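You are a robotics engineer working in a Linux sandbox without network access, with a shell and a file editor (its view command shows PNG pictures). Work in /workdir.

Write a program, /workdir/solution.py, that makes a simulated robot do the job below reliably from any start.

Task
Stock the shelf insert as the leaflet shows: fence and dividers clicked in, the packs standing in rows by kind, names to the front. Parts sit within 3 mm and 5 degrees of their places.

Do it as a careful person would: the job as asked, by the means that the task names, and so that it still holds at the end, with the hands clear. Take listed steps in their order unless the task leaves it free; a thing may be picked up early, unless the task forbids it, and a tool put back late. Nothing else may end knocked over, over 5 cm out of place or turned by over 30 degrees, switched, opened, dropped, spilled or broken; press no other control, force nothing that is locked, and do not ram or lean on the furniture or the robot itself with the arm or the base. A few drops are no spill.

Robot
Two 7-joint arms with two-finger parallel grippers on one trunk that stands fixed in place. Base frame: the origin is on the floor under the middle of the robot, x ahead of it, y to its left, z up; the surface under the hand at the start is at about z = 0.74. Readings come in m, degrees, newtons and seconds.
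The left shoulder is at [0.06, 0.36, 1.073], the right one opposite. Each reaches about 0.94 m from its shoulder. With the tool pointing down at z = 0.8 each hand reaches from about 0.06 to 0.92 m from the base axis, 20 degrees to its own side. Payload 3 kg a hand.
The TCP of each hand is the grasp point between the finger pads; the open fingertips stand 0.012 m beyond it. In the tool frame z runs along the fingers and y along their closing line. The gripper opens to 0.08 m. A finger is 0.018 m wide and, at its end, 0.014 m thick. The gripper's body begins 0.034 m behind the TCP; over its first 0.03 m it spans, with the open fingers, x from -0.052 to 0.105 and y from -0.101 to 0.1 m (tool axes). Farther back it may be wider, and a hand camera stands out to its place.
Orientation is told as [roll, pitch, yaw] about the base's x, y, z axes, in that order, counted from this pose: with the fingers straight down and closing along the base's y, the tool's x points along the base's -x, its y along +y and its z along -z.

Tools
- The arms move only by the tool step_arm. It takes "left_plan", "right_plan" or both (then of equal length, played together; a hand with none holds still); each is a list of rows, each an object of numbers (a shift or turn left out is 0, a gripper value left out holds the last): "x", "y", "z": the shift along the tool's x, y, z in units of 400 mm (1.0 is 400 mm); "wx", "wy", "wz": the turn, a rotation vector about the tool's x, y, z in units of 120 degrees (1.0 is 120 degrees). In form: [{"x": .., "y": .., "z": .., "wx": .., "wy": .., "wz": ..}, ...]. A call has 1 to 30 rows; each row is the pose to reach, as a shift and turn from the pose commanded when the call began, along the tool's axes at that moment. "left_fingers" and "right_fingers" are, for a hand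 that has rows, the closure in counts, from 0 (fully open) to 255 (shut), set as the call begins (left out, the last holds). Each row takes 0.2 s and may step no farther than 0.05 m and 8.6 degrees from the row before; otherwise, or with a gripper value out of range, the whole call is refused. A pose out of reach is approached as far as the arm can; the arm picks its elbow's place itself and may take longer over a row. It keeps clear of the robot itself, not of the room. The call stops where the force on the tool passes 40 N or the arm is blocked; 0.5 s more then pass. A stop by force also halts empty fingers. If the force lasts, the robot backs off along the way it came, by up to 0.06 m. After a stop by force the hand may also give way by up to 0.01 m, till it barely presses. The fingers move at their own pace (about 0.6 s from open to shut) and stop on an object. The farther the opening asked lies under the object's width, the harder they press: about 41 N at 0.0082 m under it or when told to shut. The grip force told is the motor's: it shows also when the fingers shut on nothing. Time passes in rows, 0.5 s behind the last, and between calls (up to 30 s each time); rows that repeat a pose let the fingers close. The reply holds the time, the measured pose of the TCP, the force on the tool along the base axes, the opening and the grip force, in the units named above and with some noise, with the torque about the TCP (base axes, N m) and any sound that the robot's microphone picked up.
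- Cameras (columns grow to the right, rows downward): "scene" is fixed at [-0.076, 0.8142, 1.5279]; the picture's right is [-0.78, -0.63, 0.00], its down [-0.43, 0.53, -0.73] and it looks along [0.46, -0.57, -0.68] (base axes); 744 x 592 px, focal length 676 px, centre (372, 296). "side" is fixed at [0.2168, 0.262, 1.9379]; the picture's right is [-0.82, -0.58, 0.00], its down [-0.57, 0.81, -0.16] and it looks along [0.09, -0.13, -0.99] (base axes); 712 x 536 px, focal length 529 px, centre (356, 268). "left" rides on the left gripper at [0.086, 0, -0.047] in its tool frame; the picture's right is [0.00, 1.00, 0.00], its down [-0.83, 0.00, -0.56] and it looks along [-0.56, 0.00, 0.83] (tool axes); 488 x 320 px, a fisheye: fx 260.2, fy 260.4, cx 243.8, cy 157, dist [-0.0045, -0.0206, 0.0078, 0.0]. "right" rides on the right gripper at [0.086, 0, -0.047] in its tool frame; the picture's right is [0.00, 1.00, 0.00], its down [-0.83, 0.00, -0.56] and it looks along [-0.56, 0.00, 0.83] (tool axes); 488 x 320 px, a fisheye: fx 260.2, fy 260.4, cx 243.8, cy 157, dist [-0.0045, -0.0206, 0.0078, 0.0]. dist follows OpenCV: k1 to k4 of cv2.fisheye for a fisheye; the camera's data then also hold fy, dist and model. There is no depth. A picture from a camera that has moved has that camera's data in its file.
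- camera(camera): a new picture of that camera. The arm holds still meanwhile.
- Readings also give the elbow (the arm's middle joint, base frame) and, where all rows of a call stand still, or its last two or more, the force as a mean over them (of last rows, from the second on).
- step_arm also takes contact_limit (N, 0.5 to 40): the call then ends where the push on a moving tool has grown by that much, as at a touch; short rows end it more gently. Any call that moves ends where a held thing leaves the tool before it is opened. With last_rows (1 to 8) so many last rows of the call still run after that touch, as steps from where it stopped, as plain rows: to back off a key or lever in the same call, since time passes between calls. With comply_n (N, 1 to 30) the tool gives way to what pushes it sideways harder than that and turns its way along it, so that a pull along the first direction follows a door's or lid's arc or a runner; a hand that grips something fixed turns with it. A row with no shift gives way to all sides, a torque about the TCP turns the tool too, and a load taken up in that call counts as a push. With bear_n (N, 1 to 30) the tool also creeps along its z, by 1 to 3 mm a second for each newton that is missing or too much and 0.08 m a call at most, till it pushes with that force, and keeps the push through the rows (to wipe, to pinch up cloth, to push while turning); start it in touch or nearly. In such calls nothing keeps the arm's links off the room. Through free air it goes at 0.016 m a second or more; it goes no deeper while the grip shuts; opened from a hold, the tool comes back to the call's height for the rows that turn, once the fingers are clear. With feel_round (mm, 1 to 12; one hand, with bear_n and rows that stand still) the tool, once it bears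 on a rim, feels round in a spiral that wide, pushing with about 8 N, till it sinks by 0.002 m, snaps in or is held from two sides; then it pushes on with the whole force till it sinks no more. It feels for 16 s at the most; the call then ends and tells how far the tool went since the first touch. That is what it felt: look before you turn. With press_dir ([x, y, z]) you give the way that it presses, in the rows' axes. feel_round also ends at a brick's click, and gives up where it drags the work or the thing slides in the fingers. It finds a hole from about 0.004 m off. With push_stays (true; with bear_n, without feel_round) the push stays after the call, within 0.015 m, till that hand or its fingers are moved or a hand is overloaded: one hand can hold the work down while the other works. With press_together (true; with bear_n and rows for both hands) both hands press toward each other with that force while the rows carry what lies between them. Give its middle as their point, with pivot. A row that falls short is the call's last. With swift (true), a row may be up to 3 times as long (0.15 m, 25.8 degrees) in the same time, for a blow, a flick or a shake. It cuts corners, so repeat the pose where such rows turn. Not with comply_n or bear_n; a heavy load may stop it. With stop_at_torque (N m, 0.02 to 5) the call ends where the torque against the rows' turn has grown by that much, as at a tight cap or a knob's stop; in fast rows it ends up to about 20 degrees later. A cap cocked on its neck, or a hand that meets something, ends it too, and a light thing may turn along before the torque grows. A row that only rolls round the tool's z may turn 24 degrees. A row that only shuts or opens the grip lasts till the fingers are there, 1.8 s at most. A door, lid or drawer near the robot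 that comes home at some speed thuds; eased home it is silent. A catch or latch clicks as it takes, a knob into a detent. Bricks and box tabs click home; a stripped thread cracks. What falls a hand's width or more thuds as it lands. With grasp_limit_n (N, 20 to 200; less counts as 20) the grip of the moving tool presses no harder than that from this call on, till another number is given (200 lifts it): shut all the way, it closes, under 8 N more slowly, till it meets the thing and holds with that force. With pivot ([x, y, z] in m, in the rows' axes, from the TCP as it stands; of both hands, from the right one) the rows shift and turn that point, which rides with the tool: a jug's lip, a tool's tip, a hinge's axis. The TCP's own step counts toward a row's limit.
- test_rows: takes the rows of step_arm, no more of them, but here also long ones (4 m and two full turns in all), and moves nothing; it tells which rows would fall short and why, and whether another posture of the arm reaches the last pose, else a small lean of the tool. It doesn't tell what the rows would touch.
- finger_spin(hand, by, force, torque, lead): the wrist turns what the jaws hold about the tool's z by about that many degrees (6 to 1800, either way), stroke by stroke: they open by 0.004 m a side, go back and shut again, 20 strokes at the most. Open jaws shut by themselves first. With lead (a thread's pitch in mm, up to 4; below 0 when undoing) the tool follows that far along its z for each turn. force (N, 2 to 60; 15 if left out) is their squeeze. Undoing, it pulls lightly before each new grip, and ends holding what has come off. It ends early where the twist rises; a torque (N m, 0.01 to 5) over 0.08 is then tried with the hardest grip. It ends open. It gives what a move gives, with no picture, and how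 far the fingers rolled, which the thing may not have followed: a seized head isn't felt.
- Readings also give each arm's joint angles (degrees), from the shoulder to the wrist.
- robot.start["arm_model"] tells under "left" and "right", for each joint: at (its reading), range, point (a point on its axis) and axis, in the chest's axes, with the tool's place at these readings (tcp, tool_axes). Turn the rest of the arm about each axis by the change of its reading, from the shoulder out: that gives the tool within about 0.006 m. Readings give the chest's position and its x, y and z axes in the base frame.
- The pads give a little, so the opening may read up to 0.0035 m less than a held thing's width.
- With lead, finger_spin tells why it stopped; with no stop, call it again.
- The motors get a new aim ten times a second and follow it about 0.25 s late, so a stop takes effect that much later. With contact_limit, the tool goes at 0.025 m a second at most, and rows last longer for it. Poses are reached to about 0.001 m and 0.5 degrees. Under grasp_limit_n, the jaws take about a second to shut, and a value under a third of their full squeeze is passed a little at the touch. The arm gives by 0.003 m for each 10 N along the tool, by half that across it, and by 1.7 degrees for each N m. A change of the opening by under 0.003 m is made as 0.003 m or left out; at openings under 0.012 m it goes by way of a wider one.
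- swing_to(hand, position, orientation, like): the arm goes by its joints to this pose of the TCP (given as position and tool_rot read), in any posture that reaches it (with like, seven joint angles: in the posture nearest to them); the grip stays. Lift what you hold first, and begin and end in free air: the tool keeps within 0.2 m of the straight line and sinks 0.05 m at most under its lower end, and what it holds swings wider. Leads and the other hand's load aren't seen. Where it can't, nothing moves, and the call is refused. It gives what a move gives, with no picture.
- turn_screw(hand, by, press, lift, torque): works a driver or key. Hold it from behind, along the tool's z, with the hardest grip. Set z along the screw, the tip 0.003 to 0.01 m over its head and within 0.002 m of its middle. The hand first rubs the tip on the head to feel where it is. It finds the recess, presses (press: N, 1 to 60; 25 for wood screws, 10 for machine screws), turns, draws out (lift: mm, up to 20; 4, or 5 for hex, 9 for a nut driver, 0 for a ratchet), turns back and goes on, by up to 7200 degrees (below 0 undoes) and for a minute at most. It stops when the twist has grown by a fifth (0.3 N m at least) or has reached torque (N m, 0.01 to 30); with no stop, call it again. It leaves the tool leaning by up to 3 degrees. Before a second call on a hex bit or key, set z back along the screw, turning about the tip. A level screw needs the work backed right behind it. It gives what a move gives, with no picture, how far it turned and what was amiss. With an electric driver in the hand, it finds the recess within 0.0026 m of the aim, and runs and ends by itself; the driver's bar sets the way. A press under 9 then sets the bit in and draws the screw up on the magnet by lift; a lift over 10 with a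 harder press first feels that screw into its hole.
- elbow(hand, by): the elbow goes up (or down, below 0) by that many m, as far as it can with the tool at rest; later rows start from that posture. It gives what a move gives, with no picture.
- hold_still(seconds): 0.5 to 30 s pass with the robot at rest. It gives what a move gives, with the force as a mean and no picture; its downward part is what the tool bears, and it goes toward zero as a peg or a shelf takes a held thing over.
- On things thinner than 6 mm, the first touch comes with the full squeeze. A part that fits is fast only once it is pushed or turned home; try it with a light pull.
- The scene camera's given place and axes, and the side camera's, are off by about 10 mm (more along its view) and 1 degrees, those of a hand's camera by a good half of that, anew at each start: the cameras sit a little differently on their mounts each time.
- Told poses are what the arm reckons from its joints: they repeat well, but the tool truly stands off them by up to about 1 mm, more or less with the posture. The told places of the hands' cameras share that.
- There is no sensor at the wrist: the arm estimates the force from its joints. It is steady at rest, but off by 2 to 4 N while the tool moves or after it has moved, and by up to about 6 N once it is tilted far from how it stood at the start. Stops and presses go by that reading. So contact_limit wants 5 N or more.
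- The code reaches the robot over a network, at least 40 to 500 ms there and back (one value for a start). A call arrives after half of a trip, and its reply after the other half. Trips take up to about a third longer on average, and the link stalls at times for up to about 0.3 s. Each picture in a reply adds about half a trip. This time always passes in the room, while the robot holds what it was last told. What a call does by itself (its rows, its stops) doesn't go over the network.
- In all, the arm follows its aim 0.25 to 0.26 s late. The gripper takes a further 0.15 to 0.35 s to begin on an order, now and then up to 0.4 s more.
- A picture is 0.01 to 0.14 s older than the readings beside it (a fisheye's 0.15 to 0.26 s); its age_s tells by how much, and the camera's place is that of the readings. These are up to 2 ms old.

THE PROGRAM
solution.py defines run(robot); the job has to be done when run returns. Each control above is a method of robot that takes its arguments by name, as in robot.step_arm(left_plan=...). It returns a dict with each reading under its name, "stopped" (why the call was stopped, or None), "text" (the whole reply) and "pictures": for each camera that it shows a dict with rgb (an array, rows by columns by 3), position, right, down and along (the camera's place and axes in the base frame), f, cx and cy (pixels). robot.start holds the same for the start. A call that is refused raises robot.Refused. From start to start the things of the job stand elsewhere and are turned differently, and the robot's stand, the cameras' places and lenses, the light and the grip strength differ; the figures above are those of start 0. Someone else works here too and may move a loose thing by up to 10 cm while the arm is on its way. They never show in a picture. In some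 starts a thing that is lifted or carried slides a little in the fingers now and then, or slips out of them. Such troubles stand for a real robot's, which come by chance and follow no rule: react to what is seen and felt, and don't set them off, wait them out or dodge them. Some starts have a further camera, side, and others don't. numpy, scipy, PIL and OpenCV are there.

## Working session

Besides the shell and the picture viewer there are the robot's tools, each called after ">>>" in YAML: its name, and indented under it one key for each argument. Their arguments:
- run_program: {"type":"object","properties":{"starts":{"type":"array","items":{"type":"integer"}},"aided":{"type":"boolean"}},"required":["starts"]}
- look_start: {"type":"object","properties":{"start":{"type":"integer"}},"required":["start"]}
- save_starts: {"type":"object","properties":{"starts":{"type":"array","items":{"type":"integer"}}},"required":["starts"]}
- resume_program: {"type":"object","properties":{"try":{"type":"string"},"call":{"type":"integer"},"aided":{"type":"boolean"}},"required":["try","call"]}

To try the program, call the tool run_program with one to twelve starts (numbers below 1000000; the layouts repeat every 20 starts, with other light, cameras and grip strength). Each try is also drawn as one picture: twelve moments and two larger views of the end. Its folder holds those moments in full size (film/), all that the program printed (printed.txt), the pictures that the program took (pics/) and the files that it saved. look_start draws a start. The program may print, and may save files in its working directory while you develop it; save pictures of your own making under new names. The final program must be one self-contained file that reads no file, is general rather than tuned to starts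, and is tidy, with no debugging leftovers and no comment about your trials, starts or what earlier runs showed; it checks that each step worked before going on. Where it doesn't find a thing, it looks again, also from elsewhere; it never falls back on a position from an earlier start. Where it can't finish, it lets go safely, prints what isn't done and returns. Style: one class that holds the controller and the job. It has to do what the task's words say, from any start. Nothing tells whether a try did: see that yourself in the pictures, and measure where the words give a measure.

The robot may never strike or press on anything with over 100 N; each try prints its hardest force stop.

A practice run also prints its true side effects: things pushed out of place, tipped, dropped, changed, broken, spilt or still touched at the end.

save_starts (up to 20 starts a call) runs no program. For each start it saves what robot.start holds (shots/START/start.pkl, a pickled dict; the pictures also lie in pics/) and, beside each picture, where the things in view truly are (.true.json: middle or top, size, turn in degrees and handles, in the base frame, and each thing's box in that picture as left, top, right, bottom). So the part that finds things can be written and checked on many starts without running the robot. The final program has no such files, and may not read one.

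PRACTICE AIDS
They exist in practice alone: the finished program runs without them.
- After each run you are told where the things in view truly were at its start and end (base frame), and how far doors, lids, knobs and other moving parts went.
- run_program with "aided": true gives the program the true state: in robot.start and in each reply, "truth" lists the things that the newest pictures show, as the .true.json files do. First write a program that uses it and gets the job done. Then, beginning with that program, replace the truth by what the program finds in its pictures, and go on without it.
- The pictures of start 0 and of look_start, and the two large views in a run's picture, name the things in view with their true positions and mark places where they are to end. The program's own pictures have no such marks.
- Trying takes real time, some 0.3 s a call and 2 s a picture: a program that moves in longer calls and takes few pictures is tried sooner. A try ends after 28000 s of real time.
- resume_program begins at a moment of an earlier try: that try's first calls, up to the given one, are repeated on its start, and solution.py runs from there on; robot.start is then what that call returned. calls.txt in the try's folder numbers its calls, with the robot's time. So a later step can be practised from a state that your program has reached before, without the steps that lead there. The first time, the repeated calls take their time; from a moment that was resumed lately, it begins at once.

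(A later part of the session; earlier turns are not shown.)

>>> run_program:
  starts: [1024,1025,1026,1027,1028,1029,1030,1031,1044,1050,1054,1056]
  aided: false

```text
start 1024: the program ran to its end; ended at 1660 s after 865 calls; force stops 0; side effects: none; picture: runs/030_start1024/film.png
truly, at the start (base frame, m): small day pack middle [0.444, 0.226, 0.779], turned -6.0 degrees; slim liner carton middle [0.833, 0.152, 0.774], turned -163.0 degrees; small night pack middle [0.446, 0.319, 0.779], turned -176.0 degrees; small day pack middle [0.589, 0.229, 0.779], turned 167.0 degrees; slim liner carton middle [0.611, 0.503, 0.774], turned -46.0 degrees; small day pack middle [0.658, 0.344, 0.779], turned 23.0 degrees; small night pack middle [0.439, -0.332, 0.779], turned 5.0 degrees; small day pack middle [0.582, -0.337, 0.779], turned 25.0 degrees; slim liner carton middle [0.424, -0.42, 0.774], turned 165.0 degrees; small day pack middle [0.619, -0.459, 0.779], turned 1.0 degrees; small night pack middle [0.462, -0.539, 0.779], turned 51.0 degrees; slim liner carton middle [0.616, -0.565, 0.774], turned 143.0 degrees; front fence middle [0.709, -0.006, 0.758], turned -89.0 degrees; lane divider middle [0.571, 0.167, 0.766], turned -96.0 degrees; lane divider middle [0.518, -0.263, 0.766], turned -89.0 degrees; shelf insert middle [0.534, -0.05, 0.761], turned -90.0 degrees
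truly, at the end (base frame, m): small day pack middle [0.468, 0.064, 0.793], turned -90.0 degrees; slim liner carton middle [0.627, -0.164, 0.788], turned -90.0 degrees; small night pack middle [0.549, -0.05, 0.793], turned -90.0 degrees; small day pack middle [0.509, 0.064, 0.793], turned -89.0 degrees; slim liner carton middle [0.576, -0.163, 0.788], turned -90.0 degrees; small day pack middle [0.55, 0.064, 0.793], turned -89.0 degrees; small night pack middle [0.483, -0.051, 0.793], turned -90.0 degrees; small day pack middle [0.591, 0.065, 0.793], turned -90.0 degrees; slim liner carton middle [0.473, -0.164, 0.788], turned -90.0 degrees; small day pack middle [0.632, 0.063, 0.793], turned -90.0 degrees; small night pack middle [0.617, -0.05, 0.793], turned -90.0 degrees; slim liner carton middle [0.524, -0.163, 0.788], turned -90.0 degrees; front fence middle [0.443, -0.05, 0.766], turned -90.0 degrees; lane divider middle [0.553, 0.007, 0.774], turned -90.0 degrees; lane divider middle [0.553, -0.107, 0.774], turned -90.0 degrees
Trouble: the day slipped out of the fingers.
Trouble: something is not where it was.
fence: 1 of 1 in place.
divider: 2 of 2 in place.
day: 5 of 5 in place.
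night: 3 of 3 in place.
liner: 4 of 4 in place.

start 1025: the program ran to its end; ended at 1277 s after 814 calls; force stops 0; side effects: none; picture: runs/030_start1025/film.png
truly, at the start (base frame, m): small day pack middle [0.394, 0.328, 0.779], turned 13.0 degrees; slim liner carton middle [0.647, 0.318, 0.774], turned -103.0 degrees; small night pack middle [0.359, 0.408, 0.779], turned -172.0 degrees; small day pack middle [0.507, 0.408, 0.779], turned -174.0 degrees; slim liner carton middle [0.321, 0.555, 0.774], turned 82.0 degrees; small day pack middle [0.433, 0.503, 0.779], turned 171.0 degrees; small night pack middle [0.37, -0.289, 0.779], turned -31.0 degrees; small day pack middle [0.501, -0.245, 0.779], turned -156.0 degrees; slim liner carton middle [0.619, -0.5, 0.774], turned 17.0 degrees; small day pack middle [0.59, -0.33, 0.779], turned 0.0 degrees; small night pack middle [0.385, -0.388, 0.779], turned -176.0 degrees; slim liner carton middle [0.685, -0.196, 0.774], turned -24.0 degrees; front fence middle [0.623, 0.056, 0.758], turned -94.0 degrees; lane divider middle [0.414, 0.259, 0.766], turned -94.0 degrees; lane divider middle [0.362, -0.154, 0.766], turned -94.0 degrees; shelf insert middle [0.434, 0.05, 0.761], turned -90.0 degrees
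truly, at the end (base frame, m): small day pack middle [0.367, 0.164, 0.793], turned -90.0 degrees; slim liner carton middle [0.424, -0.063, 0.788], turned -90.0 degrees; small night pack middle [0.449, 0.05, 0.793], turned -90.0 degrees; small day pack middle [0.41, 0.165, 0.793], turned -89.0 degrees; slim liner carton middle [0.527, -0.063, 0.788], turned -90.0 degrees; small day pack middle [0.449, 0.165, 0.793], turned -89.0 degrees; small night pack middle [0.383, 0.051, 0.793], turned -90.0 degrees; small day pack middle [0.492, 0.164, 0.793], turned -89.0 degrees; slim liner carton middle [0.476, -0.064, 0.788], turned -90.0 degrees; small day pack middle [0.533, 0.164, 0.793], turned -90.0 degrees; small night pack middle [0.518, 0.051, 0.793], turned -90.0 degrees; slim liner carton middle [0.373, -0.065, 0.788], turned -90.0 degrees; front fence middle [0.343, 0.05, 0.766], turned -90.0 degrees; lane divider middle [0.453, 0.107, 0.774], turned -90.0 degrees; lane divider middle [0.453, -0.007, 0.774], turned 90.0 degrees
fence: 1 of 1 in place.
divider: 2 of 2 in place.
day: 5 of 5 in place.
night: 3 of 3 in place.
liner: 4 of 4 in place.

start 1026: the program ran to its end; ended at 1442 s after 844 calls; force stops 0; side effects: none; picture: runs/030_start1026/film.png
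truly, at the start (base frame, m): small day pack middle [0.464, 0.383, 0.779], turned 162.0 degrees; slim liner carton middle [0.619, 0.381, 0.774], turned 2.0 degrees; small night pack middle [0.402, 0.5, 0.779], turned 163.0 degrees; small day pack middle [0.534, 0.468, 0.779], turned -170.0 degrees; slim liner carton middle [0.464, 0.636, 0.774], turned -28.0 degrees; small day pack middle [0.617, 0.556, 0.779], turned -168.0 degrees; small night pack middle [0.365, -0.22, 0.779], turned -7.0 degrees; small day pack middle [0.532, -0.191, 0.779], turned -177.0 degrees; slim liner carton middle [0.588, -0.275, 0.774], turned -3.0 degrees; small day pack middle [0.699, -0.182, 0.779], turned -4.0 degrees; small night pack middle [0.45, -0.371, 0.779], turned 59.0 degrees; slim liner carton middle [0.589, -0.438, 0.774], turned -76.0 degrees; front fence middle [0.658, 0.03, 0.758], turned -86.0 degrees; lane divider middle [0.501, 0.305, 0.766], turned -94.0 degrees; lane divider middle [0.493, -0.124, 0.766], turned -91.0 degrees; shelf insert middle [0.484, 0.1, 0.761], turned -90.0 degrees
truly, at the end (base frame, m): small day pack middle [0.418, 0.214, 0.793], turned -90.0 degrees; slim liner carton middle [0.474, -0.014, 0.788], turned -90.0 degrees; small night pack middle [0.502, 0.1, 0.793], turned -89.0 degrees; small day pack middle [0.458, 0.215, 0.793], turned -90.0 degrees; slim liner carton middle [0.577, -0.013, 0.788], turned -90.0 degrees; small day pack middle [0.5, 0.214, 0.793], turned -89.0 degrees; small night pack middle [0.433, 0.101, 0.793], turned -89.0 degrees; small day pack middle [0.543, 0.214, 0.793], turned -89.0 degrees; slim liner carton middle [0.424, -0.014, 0.788], turned -90.0 degrees; small day pack middle [0.582, 0.214,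 0.793], turned -89.0 degrees; small night pack middle [0.566, 0.1, 0.793], turned -90.0 degrees; slim liner carton middle [0.525, -0.014, 0.788], turned -91.0 degrees; front fence middle [0.393, 0.1, 0.766], turned -90.0 degrees; lane divider middle [0.503, 0.157, 0.774], turned -90.0 degrees; lane divider middle [0.503, 0.043, 0.774], turned -90.0 degrees
fence: 1 of 1 in place.
divider: 2 of 2 in place.
day: 5 of 5 in place.
night: 3 of 3 in place.
liner: 4 of 4 in place.

start 1027: the program ran to its end; ended at 1476 s after 835 calls; force stops 0; side effects: none; picture: runs/030_start1027/film.png
truly, at the start (base frame, m): small day pack middle [0.411, 0.326, 0.779], turned 7.0 degrees; slim liner carton middle [0.603, 0.298, 0.774], turned -60.0 degrees; small night pack middle [0.323, 0.444, 0.779], turned 170.0 degrees; small day pack middle [0.572, 0.409, 0.779], turned -160.0 degrees; slim liner carton middle [0.376, 0.609, 0.774], turned -133.0 degrees; small day pack middle [0.556, 0.534, 0.779], turned 34.0 degrees; small night pack middle [0.346, -0.213, 0.779], turned 8.0 degrees; small day pack middle [0.507, -0.217, 0.779], turned 177.0 degrees; slim liner carton middle [0.504, -0.461, 0.774], turned -80.0 degrees; small day pack middle [0.467, -0.307, 0.779], turned 25.0 degrees; small night pack middle [0.36, -0.399, 0.779], turned 165.0 degrees; slim liner carton middle [0.634, -0.194, 0.774], turned -3.0 degrees; front fence middle [0.646, 0.052, 0.758], turned -85.0 degrees; lane divider middle [0.439, 0.273, 0.766], turned -91.0 degrees; lane divider middle [0.406, -0.155, 0.766], turned -90.0 degrees; shelf insert leaflet middle [0.793, 0.091, 0.873], turned -88.0 degrees
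truly, at the end (base frame, m): small day pack middle [0.367, 0.164, 0.793], turned -90.0 degrees; slim liner carton middle [0.423, -0.065, 0.788], turned -91.0 degrees; small night pack middle [0.45, 0.05, 0.793], turned -90.0 degrees; small day pack middle [0.41, 0.164, 0.793], turned -90.0 degrees; slim liner carton middle [0.527, -0.063, 0.788], turned -90.0 degrees; small day pack middle [0.45, 0.165, 0.793], turned -89.0 degrees; small night pack middle [0.383, 0.05, 0.793], turned -90.0 degrees; small day pack middle [0.492, 0.164, 0.793], turned -89.0 degrees; slim liner carton middle [0.475, -0.064, 0.788], turned -90.0 degrees; small day pack middle [0.531, 0.165, 0.793], turned -89.0 degrees; small night pack middle [0.517, 0.05, 0.793], turned -90.0 degrees; slim liner carton middle [0.374, -0.064, 0.788], turned -90.0 degrees; front fence middle [0.343, 0.05, 0.766], turned -90.0 degrees; lane divider middle [0.453, 0.107, 0.774], turned -90.0 degrees; lane divider middle [0.453, -0.007, 0.774], turned 90.0 degrees
fence: 1 of 1 in place.
divider: 2 of 2 in place.
day: 5 of 5 in place.
night: 3 of 3 in place.
liner: 4 of 4 in place.

start 1028: the program ran to its end; ended at 1511 s after 866 calls; force stops 2, the hardest at 40 N; side effects: none; picture: runs/030_start1028/film.png
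truly, at the start (base frame, m): small day pack middle [0.336, 0.282, 0.779], turned 6.0 degrees; slim liner carton middle [0.533, 0.542, 0.774], turned -173.0 degrees; small night pack middle [0.364, 0.38, 0.779], turned -158.0 degrees; small day pack middle [0.51, 0.307, 0.779], turned -151.0 degrees; slim liner carton middle [0.5, 0.427, 0.774], turned 21.0 degrees; small day pack middle [0.639, 0.413, 0.779], turned -23.0 degrees; small night pack middle [0.332, -0.299, 0.779], turned 8.0 degrees; small day pack middle [0.473, -0.275, 0.779], turned 179.0 degrees; slim liner carton middle [0.273, -0.413, 0.774], turned 91.0 degrees; small day pack middle [0.477, -0.396, 0.779], turned -179.0 degrees; small night pack middle [0.373, -0.466, 0.779], turned 175.0 degrees; slim liner carton middle [0.729, -0.4, 0.774], turned -47.0 degrees; front fence middle [0.616, -0.086, 0.758], turned -93.0 degrees; lane divider middle [0.458, 0.214, 0.766], turned -86.0 degrees; lane divider middle [0.475, -0.213, 0.766], turned -84.0 degrees; shelf insert leaflet middle [0.779, 0.1, 0.873], turned -82.0 degrees
truly, at the end (base frame, m): small day pack middle [0.368, 0.114, 0.793], turned -90.0 degrees; slim liner carton middle [0.527, -0.115, 0.788], turned -90.0 degrees; small night pack middle [0.45, -0.001, 0.793], turned -90.0 degrees; small day pack middle [0.41, 0.114, 0.793], turned -90.0 degrees; slim liner carton middle [0.476, -0.114, 0.788], turned -90.0 degrees; small day pack middle [0.449, 0.114, 0.793], turned -89.0 degrees; small night pack middle [0.382, 0.0, 0.793], turned -90.0 degrees; small day pack middle [0.49, 0.115, 0.793], turned -89.0 degrees; slim liner carton middle [0.374, -0.115, 0.788], turned -90.0 degrees; small day pack middle [0.532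, 0.115, 0.793], turned -89.0 degrees; small night pack middle [0.516, -0.001, 0.793], turned -90.0 degrees; slim liner carton middle [0.424, -0.114, 0.788], turned -90.0 degrees; front fence middle [0.343, 0.0, 0.766], turned -90.0 degrees; lane divider middle [0.453, 0.057, 0.774], turned -90.0 degrees; lane divider middle [0.453, -0.057, 0.774], turned -90.0 degrees
fence: 1 of 1 in place.
divider: 2 of 2 in place.
day: 5 of 5 in place.
night: 3 of 3 in place.
liner: 4 of 4 in place.

start 1029: the program ran to its end; ended at 1567 s after 987 calls; force stops 0; side effects: none; picture: runs/030_start1029/film.png
truly, at the start (base frame, m): small day pack middle [0.466, 0.269, 0.779], turned 8.0 degrees; slim liner carton middle [0.61, 0.238, 0.774], turned 0.0 degrees; small night pack middle [0.482, 0.353, 0.779], turned -171.0 degrees; small day pack middle [0.652, 0.304, 0.779], turned 171.0 degrees; slim liner carton middle [0.447, 0.529, 0.774], turned 83.0 degrees; small day pack middle [0.613, 0.43, 0.779], turned 21.0 degrees; small night pack middle [0.492, -0.337, 0.779], turned 10.0 degrees; small day pack middle [0.635, -0.355, 0.779], turned 162.0 degrees; slim liner carton middle [0.625, -0.608, 0.774], turned -156.0 degrees; small day pack middle [0.663, -0.448, 0.779], turned 178.0 degrees; small night pack middle [0.461, -0.575, 0.779], turned 86.0 degrees; slim liner carton middle [0.534, -0.452, 0.774], turned -33.0 degrees; front fence middle [0.713, 0.029, 0.758], turned -84.0 degrees; lane divider middle [0.522, 0.172, 0.766], turned -92.0 degrees; lane divider middle [0.545, -0.272, 0.766], turned -92.0 degrees; shelf insert middle [0.534, -0.05, 0.761], turned -90.0 degrees
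truly, at the end (base frame, m): small day pack middle [0.467, 0.064, 0.793], turned -90.0 degrees; slim liner carton middle [0.524, -0.163, 0.788], turned -91.0 degrees; small night pack middle [0.55, -0.051, 0.793], turned -90.0 degrees; small day pack middle [0.509, 0.065, 0.793], turned -88.0 degrees; slim liner carton middle [0.627, -0.164, 0.788], turned -90.0 degrees; small day pack middle [0.548, 0.065, 0.793], turned -91.0 degrees; small night pack middle [0.483, -0.05, 0.793], turned -89.0 degrees; small day pack middle [0.589, 0.065, 0.793], turned -89.0 degrees; slim liner carton middle [0.576, -0.164, 0.788], turned -91.0 degrees; small day pack middle [0.63, 0.065, 0.793], turned -89.0 degrees; small night pack middle [0.617, -0.049, 0.793], turned -89.0 degrees; slim liner carton middle [0.473, -0.164, 0.788], turned -90.0 degrees; front fence middle [0.443, -0.05, 0.766], turned -90.0 degrees; lane divider middle [0.553, 0.007, 0.774], turned -90.0 degrees; lane divider middle [0.553, -0.107, 0.774], turned -90.0 degrees
fence: 1 of 1 in place.
divider: 2 of 2 in place.
day: 5 of 5 in place.
night: 3 of 3 in place.
liner: 4 of 4 in place.

start 1030: the program ran to its end; ended at 1182 s after 679 calls; force stops 0; side effects: none; picture: runs/030_start1030/film.png
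truly, at the start (base frame, m): small day pack middle [0.353, 0.321, 0.779], turned -12.0 degrees; slim liner carton middle [0.492, 0.33, 0.774], turned 0.0 degrees; small night pack middle [0.322, 0.418, 0.779], turned 163.0 degrees; small day pack middle [0.482, 0.399, 0.779], turned 168.0 degrees; slim liner carton middle [0.335, 0.528, 0.774], turned 178.0 degrees; small day pack middle [0.637, 0.397, 0.779], turned -1.0 degrees; small night pack middle [0.358, -0.235, 0.779], turned -1.0 degrees; small day pack middle [0.574, -0.219, 0.779], turned -155.0 degrees; slim liner carton middle [0.291, -0.474, 0.774], turned 88.0 degrees; small day pack middle [0.532, -0.312, 0.779], turned -26.0 degrees; small night pack middle [0.405, -0.405, 0.779], turned -16.0 degrees; slim liner carton middle [0.527, -0.46, 0.774], turned 161.0 degrees; front fence middle [0.616, 0.092, 0.758], turned -82.0 degrees; lane divider middle [0.413, 0.26, 0.766], turned -95.0 degrees; lane divider middle [0.432, -0.155, 0.766], turned -88.0 degrees; shelf insert leaflet middle [0.818, -0.004, 0.873], turned -105.0 degrees
truly, at the end (base frame, m): small day pack middle [0.367, 0.164, 0.793], turned -90.0 degrees; slim liner carton middle [0.374, -0.064, 0.788], turned -90.0 degrees; small night pack middle [0.45, 0.051, 0.793], turned -90.0 degrees; small day pack middle [0.41, 0.163, 0.793], turned -90.0 degrees; slim liner carton middle [0.526, -0.064, 0.788], turned -90.0 degrees; small day pack middle [0.45, 0.164, 0.793], turned -89.0 degrees; small night pack middle [0.383, 0.05, 0.793], turned -90.0 degrees; small day pack middle [0.492, 0.165, 0.793], turned -89.0 degrees; slim liner carton middle [0.476, -0.063, 0.788], turned -92.0 degrees; small day pack middle [0.532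, 0.164, 0.793], turned -89.0 degrees; small night pack middle [0.518, 0.051, 0.793], turned -90.0 degrees; slim liner carton middle [0.423, -0.064, 0.788], turned -90.0 degrees; front fence middle [0.343, 0.05, 0.766], turned -90.0 degrees; lane divider middle [0.453, 0.107, 0.774], turned -90.0 degrees; lane divider middle [0.453, -0.007, 0.774], turned 90.0 degrees
fence: 1 of 1 in place.
divider: 2 of 2 in place.
day: 5 of 5 in place.
night: 3 of 3 in place.
liner: 4 of 4 in place.

start 1031: the program ran to its end; ended at 1393 s after 756 calls; force stops 0; side effects: none; picture: runs/030_start1031/film.png
truly, at the start (base frame, m): small day pack middle [0.381, 0.305, 0.779], turned -2.0 degrees; slim liner carton middle [0.654, 0.253, 0.774], turned -83.0 degrees; small night pack middle [0.408, 0.392, 0.779], turned 169.0 degrees; small day pack middle [0.549, 0.356, 0.779], turned 178.0 degrees; slim liner carton middle [0.505, 0.554, 0.774], turned -19.0 degrees; small day pack middle [0.654, 0.455, 0.779], turned -23.0 degrees; small night pack middle [0.376, -0.298, 0.779], turned 1.0 degrees; small day pack middle [0.536, -0.284, 0.779], turned 161.0 degrees; slim liner carton middle [0.503, -0.366, 0.774], turned -179.0 degrees; small day pack middle [0.692, -0.375, 0.779], turned 5.0 degrees; small night pack middle [0.454, -0.495, 0.779], turned -143.0 degrees; slim liner carton middle [0.792, -0.246, 0.774], turned -22.0 degrees; front fence middle [0.659, -0.001, 0.758], turned -93.0 degrees; lane divider middle [0.453, 0.212, 0.766], turned -82.0 degrees; lane divider middle [0.492, -0.213, 0.766], turned -97.0 degrees; shelf insert leaflet middle [0.86, 0.034, 0.873], turned -88.0 degrees
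truly, at the end (base frame, m): small day pack middle [0.418, 0.114, 0.793], turned -89.0 degrees; slim liner carton middle [0.473, -0.114, 0.788], turned -90.0 degrees; small night pack middle [0.501, 0.0, 0.793], turned -89.0 degrees; small day pack middle [0.459, 0.114, 0.793], turned -89.0 degrees; slim liner carton middle [0.526, -0.114, 0.788], turned -90.0 degrees; small day pack middle [0.5, 0.114, 0.793], turned -89.0 degrees; small night pack middle [0.434, -0.001, 0.793], turned -90.0 degrees; small day pack middle [0.542, 0.114, 0.793], turned -90.0 degrees; slim liner carton middle [0.423, -0.113, 0.788], turned -90.0 degrees; small day pack middle [0.582, 0.114, 0.793], turned -89.0 degrees; small night pack middle [0.568, 0.0, 0.793], turned -89.0 degrees; slim liner carton middle [0.577, -0.113, 0.788], turned -90.0 degrees; front fence middle [0.393, 0.0, 0.766], turned -90.0 degrees; lane divider middle [0.503, 0.057, 0.774], turned -90.0 degrees; lane divider middle [0.503, -0.057, 0.774], turned -90.0 degrees
fence: 1 of 1 in place.
divider: 2 of 2 in place.
day: 5 of 5 in place.
night: 3 of 3 in place.
liner: 4 of 4 in place.

start 1044: the program ran to its end; ended at 1589 s after 926 calls; force stops 0; side effects: none; picture: runs/030_start1044/film.png
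truly, at the start (base frame, m): small day pack middle [0.444, 0.226, 0.779], turned -6.0 degrees; slim liner carton middle [0.834, 0.152, 0.774], turned -163.0 degrees; small night pack middle [0.446, 0.319, 0.779], turned -176.0 degrees; small day pack middle [0.589, 0.229, 0.779], turned 167.0 degrees; slim liner carton middle [0.611, 0.503, 0.774], turned -46.0 degrees; small day pack middle [0.658, 0.344, 0.779], turned 23.0 degrees; small night pack middle [0.439, -0.332, 0.779], turned 5.0 degrees; small day pack middle [0.582, -0.337, 0.779], turned 25.0 degrees; slim liner carton middle [0.424, -0.42, 0.774], turned 165.0 degrees; small day pack middle [0.619, -0.459, 0.779], turned 1.0 degrees; small night pack middle [0.461, -0.539, 0.779], turned 51.0 degrees; slim liner carton middle [0.615, -0.565, 0.774], turned 143.0 degrees; front fence middle [0.709, -0.006, 0.758], turned -89.0 degrees; lane divider middle [0.571, 0.167, 0.766], turned -96.0 degrees; lane divider middle [0.518, -0.263, 0.766], turned -89.0 degrees; shelf insert middle [0.534, -0.05, 0.761], turned -90.0 degrees
truly, at the end (base frame, m): small day pack middle [0.468, 0.065, 0.793], turned -89.0 degrees; slim liner carton middle [0.626, -0.163, 0.788], turned -90.0 degrees; small night pack middle [0.549, -0.05, 0.793], turned -90.0 degrees; small day pack middle [0.51, 0.064, 0.793], turned -89.0 degrees; slim liner carton middle [0.576, -0.163, 0.788], turned -90.0 degrees; small day pack middle [0.632, 0.064, 0.793], turned -90.0 degrees; small night pack middle [0.483, -0.05, 0.793], turned -90.0 degrees; small day pack middle [0.55, 0.063, 0.793], turned -89.0 degrees; slim liner carton middle [0.474, -0.165, 0.788], turned -90.0 degrees; small day pack middle [0.592, 0.064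, 0.793], turned -90.0 degrees; small night pack middle [0.617, -0.05, 0.793], turned -89.0 degrees; slim liner carton middle [0.525, -0.165, 0.788], turned -90.0 degrees; front fence middle [0.443, -0.05, 0.766], turned -90.0 degrees; lane divider middle [0.553, 0.007, 0.774], turned -90.0 degrees; lane divider middle [0.553, -0.107, 0.774], turned -90.0 degrees
Trouble: the day slipped out of the fingers.
Trouble: the fingers did not take the day.
fence: 1 of 1 in place.
divider: 2 of 2 in place.
day: 5 of 5 in place.
night: 3 of 3 in place.
liner: 4 of 4 in place.

start 1050: the program ran to its end; ended at 1836 s after 939 calls; force stops 0; side effects: none; picture: runs/030_start1050/film.png
truly, at the start (base frame, m): small day pack middle [0.353, 0.321, 0.779], turned -12.0 degrees; slim liner carton middle [0.492, 0.33, 0.774], turned 0.0 degrees; small night pack middle [0.322, 0.418, 0.779], turned 163.0 degrees; small day pack middle [0.482, 0.399, 0.779], turned 168.0 degrees; slim liner carton middle [0.335, 0.528, 0.774], turned 178.0 degrees; small day pack middle [0.637, 0.397, 0.779], turned -1.0 degrees; small night pack middle [0.358, -0.235, 0.779], turned -1.0 degrees; small day pack middle [0.574, -0.219, 0.779], turned -155.0 degrees; slim liner carton middle [0.291, -0.474, 0.774], turned 88.0 degrees; small day pack middle [0.532, -0.312, 0.779], turned -26.0 degrees; small night pack middle [0.405, -0.405, 0.779], turned -16.0 degrees; slim liner carton middle [0.527, -0.46, 0.774], turned 161.0 degrees; front fence middle [0.616, 0.092, 0.758], turned -82.0 degrees; lane divider middle [0.413, 0.26, 0.766], turned -95.0 degrees; lane divider middle [0.432, -0.155, 0.766], turned -88.0 degrees; shelf insert leaflet middle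 [0.818, -0.004, 0.873], turned -105.0 degrees
truly, at the end (base frame, m): small day pack middle [0.531, 0.164, 0.793], turned -89.0 degrees; slim liner carton middle [0.372, -0.063, 0.788], turned -90.0 degrees; small night pack middle [0.451, 0.05, 0.793], turned -92.0 degrees; small day pack middle [0.368, 0.165, 0.793], turned -90.0 degrees; slim liner carton middle [0.526, -0.064, 0.788], turned -90.0 degrees; small day pack middle [0.409, 0.164, 0.793], turned -89.0 degrees; small night pack middle [0.382, 0.05, 0.793], turned -90.0 degrees; small day pack middle [0.451, 0.163, 0.793], turned -89.0 degrees; slim liner carton middle [0.476, -0.064, 0.788], turned -90.0 degrees; small day pack middle [0.49, 0.164, 0.793], turned -88.0 degrees; small night pack middle [0.517, 0.05, 0.793], turned -90.0 degrees; slim liner carton middle [0.425, -0.064, 0.788], turned -90.0 degrees; front fence middle [0.343, 0.05, 0.766], turned -90.0 degrees; lane divider middle [0.453, 0.107, 0.774], turned -90.0 degrees; lane divider middle [0.453, -0.007, 0.774], turned 90.0 degrees
Trouble: something is in the way of the day.
Trouble: the day slipped out of the fingers.
Trouble: the liner slipped out of the fingers.
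fence: 1 of 1 in place.
divider: 2 of 2 in place.
day: 5 of 5 in place.
night: 3 of 3 in place.
liner: 4 of 4 in place.

start 1054: the program ran to its end; ended at 910 s after 476 calls; force stops 0; side effects: none; picture: runs/030_start1054/film.png
truly, at the start (base frame, m): small day pack middle [0.333, 0.248, 0.779], turned -174.0 degrees; slim liner carton middle [0.605, 0.293, 0.774], turned 0.0 degrees; small night pack middle [0.37, 0.397, 0.779], turned 21.0 degrees; small day pack middle [0.461, 0.293, 0.779], turned 166.0 degrees; slim liner carton middle [0.349, 0.579, 0.774], turned -140.0 degrees; small day pack middle [0.613, 0.42, 0.779], turned 20.0 degrees; small night pack middle [0.345, -0.284, 0.779], turned -176.0 degrees; small day pack middle [0.479, -0.283, 0.779], turned -172.0 degrees; slim liner carton middle [0.626, -0.396, 0.774], turned -13.0 degrees; small day pack middle [0.487, -0.371, 0.779], turned -10.0 degrees; small night pack middle [0.34, -0.457, 0.779], turned 168.0 degrees; slim liner carton middle [0.489, -0.507, 0.774], turned -154.0 degrees; front fence middle [0.595, -0.08, 0.758], turned -89.0 degrees; lane divider middle [0.503, 0.205, 0.766], turned -91.0 degrees; lane divider middle [0.469, -0.212, 0.766], turned -91.0 degrees; shelf insert leaflet middle [0.751, -0.068, 0.873], turned -87.0 degrees
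truly, at the end (base frame, m): small day pack middle [0.583, -0.232, 0.779], turned 90.0 degrees; slim liner carton middle [0.764, 0.306, 0.774], turned 0.0 degrees; small night pack middle [0.37, 0.397, 0.779], turned 21.0 degrees; small day pack middle [0.484, 0.487, 0.779], turned 90.0 degrees; slim liner carton middle [0.349, 0.579, 0.774], turned -140.0 degrees; small day pack middle [0.613, 0.42, 0.779], turned 20.0 degrees; small night pack middle [0.345, -0.284, 0.779], turned -176.0 degrees; small day pack middle [0.479, -0.283, 0.779], turned -172.0 degrees; slim liner carton middle [0.626, -0.396, 0.774], turned -13.0 degrees; small day pack middle [0.487, -0.371, 0.779], turned -10.0 degrees; small night pack middle [0.34, -0.457, 0.779], turned 168.0 degrees; slim liner carton middle [0.489, -0.507, 0.774], turned -154.0 degrees; front fence middle [0.343, 0.0, 0.766], turned -90.0 degrees; lane divider middle [0.503, 0.185, 0.765], turned -89.0 degrees; lane divider middle [0.453, -0.057, 0.774], turned -90.0 degrees
Trouble: the divider slipped out of the fingers.
Trouble: there is no way to take the divider.
Trouble: there is no way to take the divider.
Trouble: there is no way to take the divider.
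Trouble: there is no way to take the divider.
Trouble: there is no way to take the divider.
Trouble: there is no way to take the divider.
Trouble: there is no way to take the divider.
Trouble: there is no way to take the divider.
Trouble: there is no way to take the divider.
Trouble: there is no way to take the divider.
Trouble: there is no way to take the divider.
Trouble: there is no way to take the divider.
Trouble: there is no way to take the divider.
Trouble: there is no way to take the divider.
Trouble: there is no way to take the divider.
fence: 1 of 1 in place.
divider: 1 of 2 in place; the rest is not done.
day: 0 of 5 in place; the rest is not done.
night: 0 of 3 in place; the rest is not done.
liner: 0 of 4 in place; the rest is not done.

start 1056: the program ran to its end; ended at 1911 s after 930 calls; force stops 0; side effects: none; picture: runs/030_start1056/film.png
truly, at the start (base frame, m): small day pack middle [0.498, 0.196, 0.779], turned -5.0 degrees; slim liner carton middle [0.729, 0.168, 0.774], turned 8.0 degrees; small night pack middle [0.479, 0.27, 0.779], turned 7.0 degrees; small day pack middle [0.612, 0.226, 0.779], turned 179.0 degrees; slim liner carton middle [0.478, 0.452, 0.774], turned -34.0 degrees; small day pack middle [0.722, 0.383, 0.779], turned -18.0 degrees; small night pack middle [0.511, -0.381, 0.779], turned 0.0 degrees; small day pack middle [0.768, -0.352, 0.779], turned -150.0 degrees; slim liner carton middle [0.474, -0.475, 0.774], turned -150.0 degrees; small day pack middle [0.707, -0.445, 0.779], turned 17.0 degrees; small night pack middle [0.596, -0.606, 0.779], turned 167.0 degrees; slim liner carton middle [0.767, -0.604, 0.774], turned -19.0 degrees; front fence middle [0.775, -0.085, 0.758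], turned -102.0 degrees; lane divider middle [0.552, 0.126, 0.766], turned -91.0 degrees; lane divider middle [0.587, -0.312, 0.766], turned -90.0 degrees; shelf insert middle [0.584, -0.1, 0.761], turned -90.0 degrees
truly, at the end (base frame, m): small day pack middle [0.518, 0.014, 0.793], turned -90.0 degrees; slim liner carton middle [0.575, -0.214, 0.788], turned -90.0 degrees; small night pack middle [0.599, -0.1, 0.793], turned -90.0 degrees; small day pack middle [0.559, 0.014, 0.793], turned -89.0 degrees; slim liner carton middle [0.676, -0.214, 0.788], turned -90.0 degrees; small day pack middle [0.599, 0.014, 0.793], turned -89.0 degrees; small night pack middle [0.532, -0.101, 0.793], turned -90.0 degrees; small day pack middle [0.642, 0.013, 0.793], turned -89.0 degrees; slim liner carton middle [0.523, -0.214, 0.788], turned -90.0 degrees; small day pack middle [0.681, 0.013, 0.793], turned -89.0 degrees; small night pack middle [0.667, -0.1, 0.793], turned -89.0 degrees; slim liner carton middle [0.624, -0.214, 0.788], turned -91.0 degrees; front fence middle [0.493, -0.1, 0.766], turned -90.0 degrees; lane divider middle [0.603, -0.043, 0.774], turned -90.0 degrees; lane divider middle [0.603, -0.157, 0.774], turned -90.0 degrees
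fence: 1 of 1 in place.
divider: 2 of 2 in place.
day: 5 of 5 in place.
night: 3 of 3 in place.
liner: 4 of 4 in place.
```

View /workdir/runs/030_start1054/film.png

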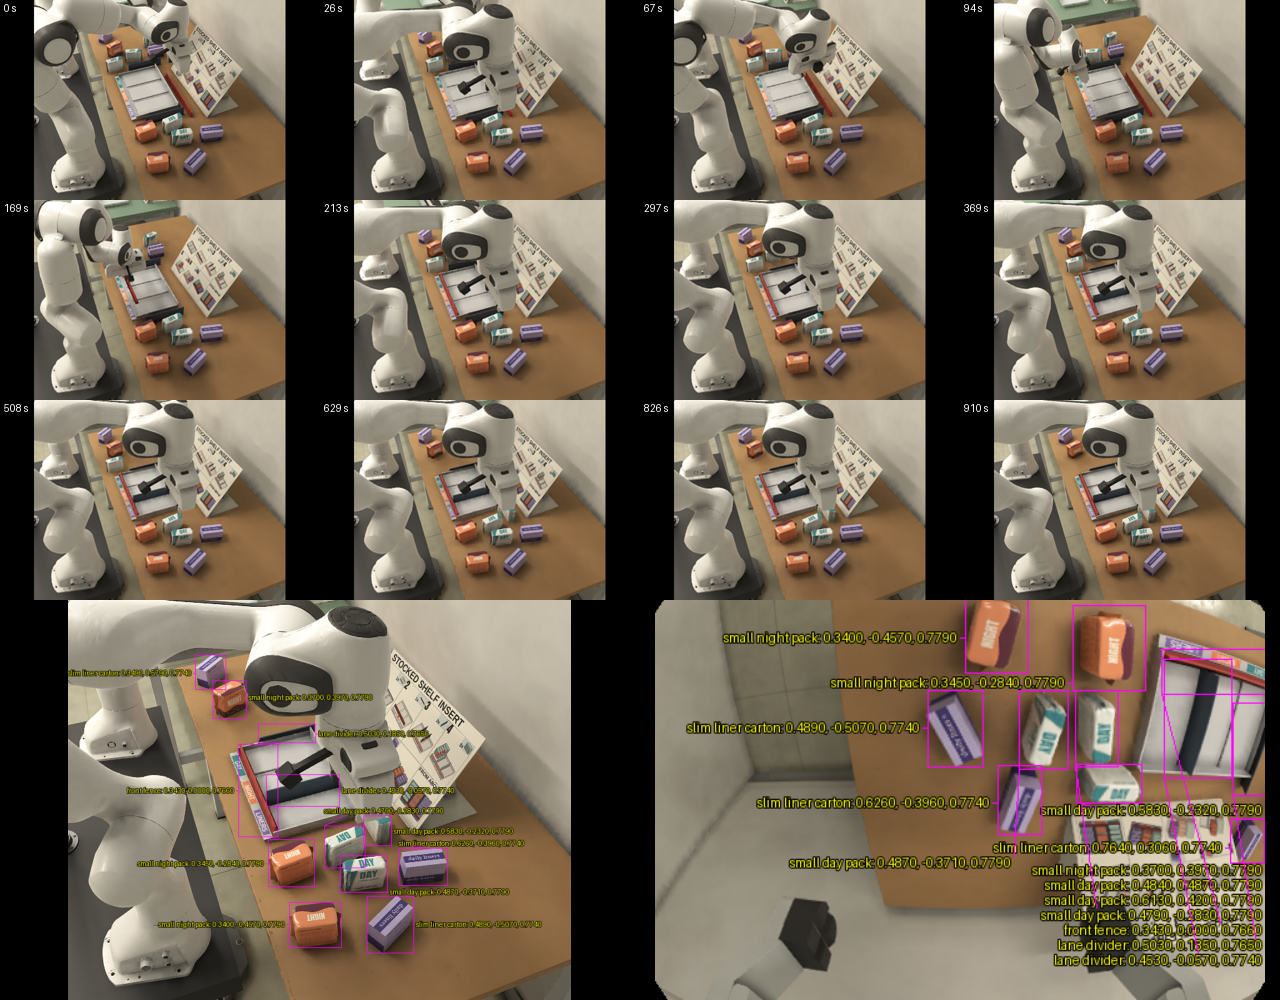

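```bash
cd /workdir; ls runs/030_start1054/pics | wc -l; ls runs/030_start1054/pics | tail -30; grep -v "test_rows\|camera$\|step_arm$" runs/030_start1054/calls.txt | head -30; echo; grep -v "test_rows\|camera$\|step_arm$" runs/030_start1028/calls.txt | head -60
```

```text
242
456_left.json
456_left.png
461_left.json
461_left.png
465_left.json
465_left.png
471_left.json
471_left.png
475_left.json
475_left.png
481_left.json
481_left.png
485_left.json
485_left.png
491_left.json
491_left.png
495_left.json
495_left.png
500_left.json
500_left.png
504_left.json
504_left.png
511_left.json
511_left.png
515_left.json
515_left.png
520_left.json
520_left.png
524_left.json
524_left.png
128 220.0 s swing_to
152 250.2 s swing_to
230 374.7 s swing_to
254 405.9 s swing_to
289 478.7 s swing_to
374 666.1 s swing_to
402 731.9 s swing_to
430 799.2 s swing_to
458 866.8 s swing_to

133 222.6 s swing_to
157 252.8 s swing_to
204 319.2 s swing_to
253 395.3 s swing_to
277 430.9 s swing_to
301 465.2 s swing_to
493 848.2 s swing_to
539 943.1 s swing_to
638 1119.0 s swing_to
718 1249.7 s swing_to
806 1408.6 s swing_to
830 1443.3 s swing_to
843 1464.5 s swing_to
866 1511.0 s swing_to
```

```bash
cd /workdir; python - <<'E'
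from PIL import Image
fs=['511','515','520','524']
ims=[Image.open(f'runs/030_start1054/pics/{f}_left.png').resize((976,640),Image.LANCZOS) for f in fs[:2]]
W=Image.new('RGB',(976,1280))
for i,m in enumerate(ims): W.paste(m,(0,640*i))
W.save('v/d1054.png')
E
cat runs/030_start1054/pics/524_left.json; cat rp.py | head -60; cat st.py; cat s7.py
```

```text
{"position": [0.4535, 0.0996, 0.9943], "right": [-0.8273, 0.5617, -0.0028], "down": [0.526, 0.7765, 0.347], "along": [0.197, 0.2856, -0.9379], "f": 260.2, "cx": 243.8, "cy": 157.0, "fy": 260.4, "dist": [-0.0045, -0.0206, 0.0078, 0.0], "model": "fisheye", "age_s": 0.227}from dev import *
from mont import mont
class R0:
    start={}
def load(run):
    s=Stocker(R0()); s.log=s.log2=lambda *a:None; s.table=np.array([[.25,-.7],[1,.7]]); S=pickle.load(open(f'runs/{run}/shots.pkl','rb'))
    st=pickle.load(open(f'runs/{run}/states.pkl','rb')); s.table=pickle.loads(st[sorted(st)[1]])['table']
    for h in M.SIDES:
        x=[x for x in S if x['hand']==h]; s.develop(h,x[0]["pic"],[]); s.mount[h]=x[-1]['mount']; s.footing[h]=x[-1].get('footing',np.eye(4))
    return s,S
def at(s,S,i,truth=False):
    x=S[i]; v=s.develop(x["hand"],x["pic"],s.hand_parts(x["tool"],x["width"])+(s.hand_parts(*x["other"]) if "other" in x else [])); s.held=None
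    s.things=[NS(kind=k,model=s.models[k],pose=p.copy(),held=h,margin=0,clicked=False) for k,p,h in x['things']]
    for t in s.things:
        if t.held: s.held=t; t.hand=x['hand']; t.grip=np.linalg.inv(t.pose)@x['tool']
    return v
def wire(s,v,things,sc=2,reach=3):
    im=cv2.resize(v.rgb.clip(0,255).astype('u1')[...,::-1],None,fx=sc,fy=sc,interpolation=cv2.INTER_CUBIC)
    for t in things:
        P,a,ac,n=s.match_edges(t,v,reach)
        for q,r in zip(s.pixels(v,s.apply(t.pose,P)),a):
            cv2.circle(im,tuple(np.int32((q+.5)*sc)),1,(0,255,0),-1); cv2.line(im,tuple(np.int32((q+.5)*sc)),tuple(np.int32((r+.5)*sc)),(0,0,255),1)
    return im
if __name__=='__main__':
    s,S=load(sys.argv[1]); ims=[]; idx=[int(a) for a in sys.argv[2:]]
    for i in idx: v=at(s,S,i); ims.append(wire(s,v,s.things,1.5))
    mont(ims,'v/m.png',2,labels=idx)
from tp import *
np.set_printoptions(precision=3,suppress=True)
def state(run,k,L=None):
    st=pickle.load(open(f'runs/{run}/states.pkl','rb')); c=sorted(st)[k] if k<0 or k not in st else k
    s=Stocker(R()); s.use=s.park=lambda h:None; s.log=lambda *a:(L.append(a) if L is not None else None)
    s.__dict__.update(pickle.loads(st[c])); s.footing=dict.fromkeys(M.SIDES,np.eye(4))
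    for t in s.things: t.model=s.models[t.kind]
    return s,c,sorted(st)
def draw(s,name='v/m.png',extra=()):
    im=np.full((520,900,3),255,'u1'); P=lambda p:np.int32(np.c_[450-p[:,1]*600,(1.05-p[:,0])*600])
    for t in list(s.things)+list(extra):
        c=s.apply(t.pose,t.model.corners); cv2.polylines(im,[cv2.convexHull(P(c))],True,(0,0,0) if any(t is o for o in s.things) else (0,0,255),1)
        cv2.putText(im,t.kind[:3],tuple(P(t.pose[None,:3,3])[0]),0,.4,(255,0,0))
    cv2.imwrite(name,im)
from st import *
from tq import mock
import re
from multiprocessing import Pool
RUN={}
for f in sorted(glob.glob('runs/02[0-7]*/states.pkl')):
    RUN[int(f.split('start')[1].split('/')[0])%20]=f.split('/')[1]
RUN[4]='018_start84'
def one(a):
    n,kind,seed=a; L=[]; s,c,cs=state(RUN[n],1,L); rng=np.random.default_rng(seed+n*100)
    s.things=[t for t in s.things]
    for k in M.STEPS[:M.STEPS.index(kind)]:
        for t,p in zip([t for t in s.things if t.kind==k],s.places(k)): t.pose=s.insert.pose@p; t.clicked=k in M.BLADES
    ts=[t for t in s.things if t.kind==kind]
    if not ts: return a,'none',[]
    t=ts[rng.integers(len(ts))]; p0=t.pose
    for _ in range(300):
        roll=rng.choice((-1,1))*(101 if kind=='fence' else 97 if kind=='divider' else 90)
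        p=s.pose(p0[:3,3]+np.r_[rng.normal(size=2)*.025,0],(roll,0,s.heading(type(t)(pose=p0))+rng.normal()*(5 if kind in M.BLADES else 25)))
        p[2,3]+=.74-s.apply(p,t.model.corners)[:,2].min()
        if s.room([s.raised(p,.002)],s.samples(t,800),s.but(t))>.001: break
    else: return a,'noplace',[]
    t.pose=p; out=[]; mock(s,L,out); t0=time.time(); res='FAIL'
    for k in range(9):
        try: s.stock(t)
        except RuntimeError as e: out.append(str(e)); break
        if t.pose[2,2]>.99: res='ok'; break
    return a,res,[o.split()[0]+(o[o.index('['):] if o.startswith('drag') else '') for o in out],round(time.time()-t0)
if __name__=='__main__':
    print(sorted(RUN))
    jobs=[(n,sys.argv[1],k) for k in range(int(sys.argv[2]),int(sys.argv[3])) for n in sorted(RUN)]
    with Pool(2) as p:
        for r in p.imap(one,jobs): print(*r,flush=True)
```

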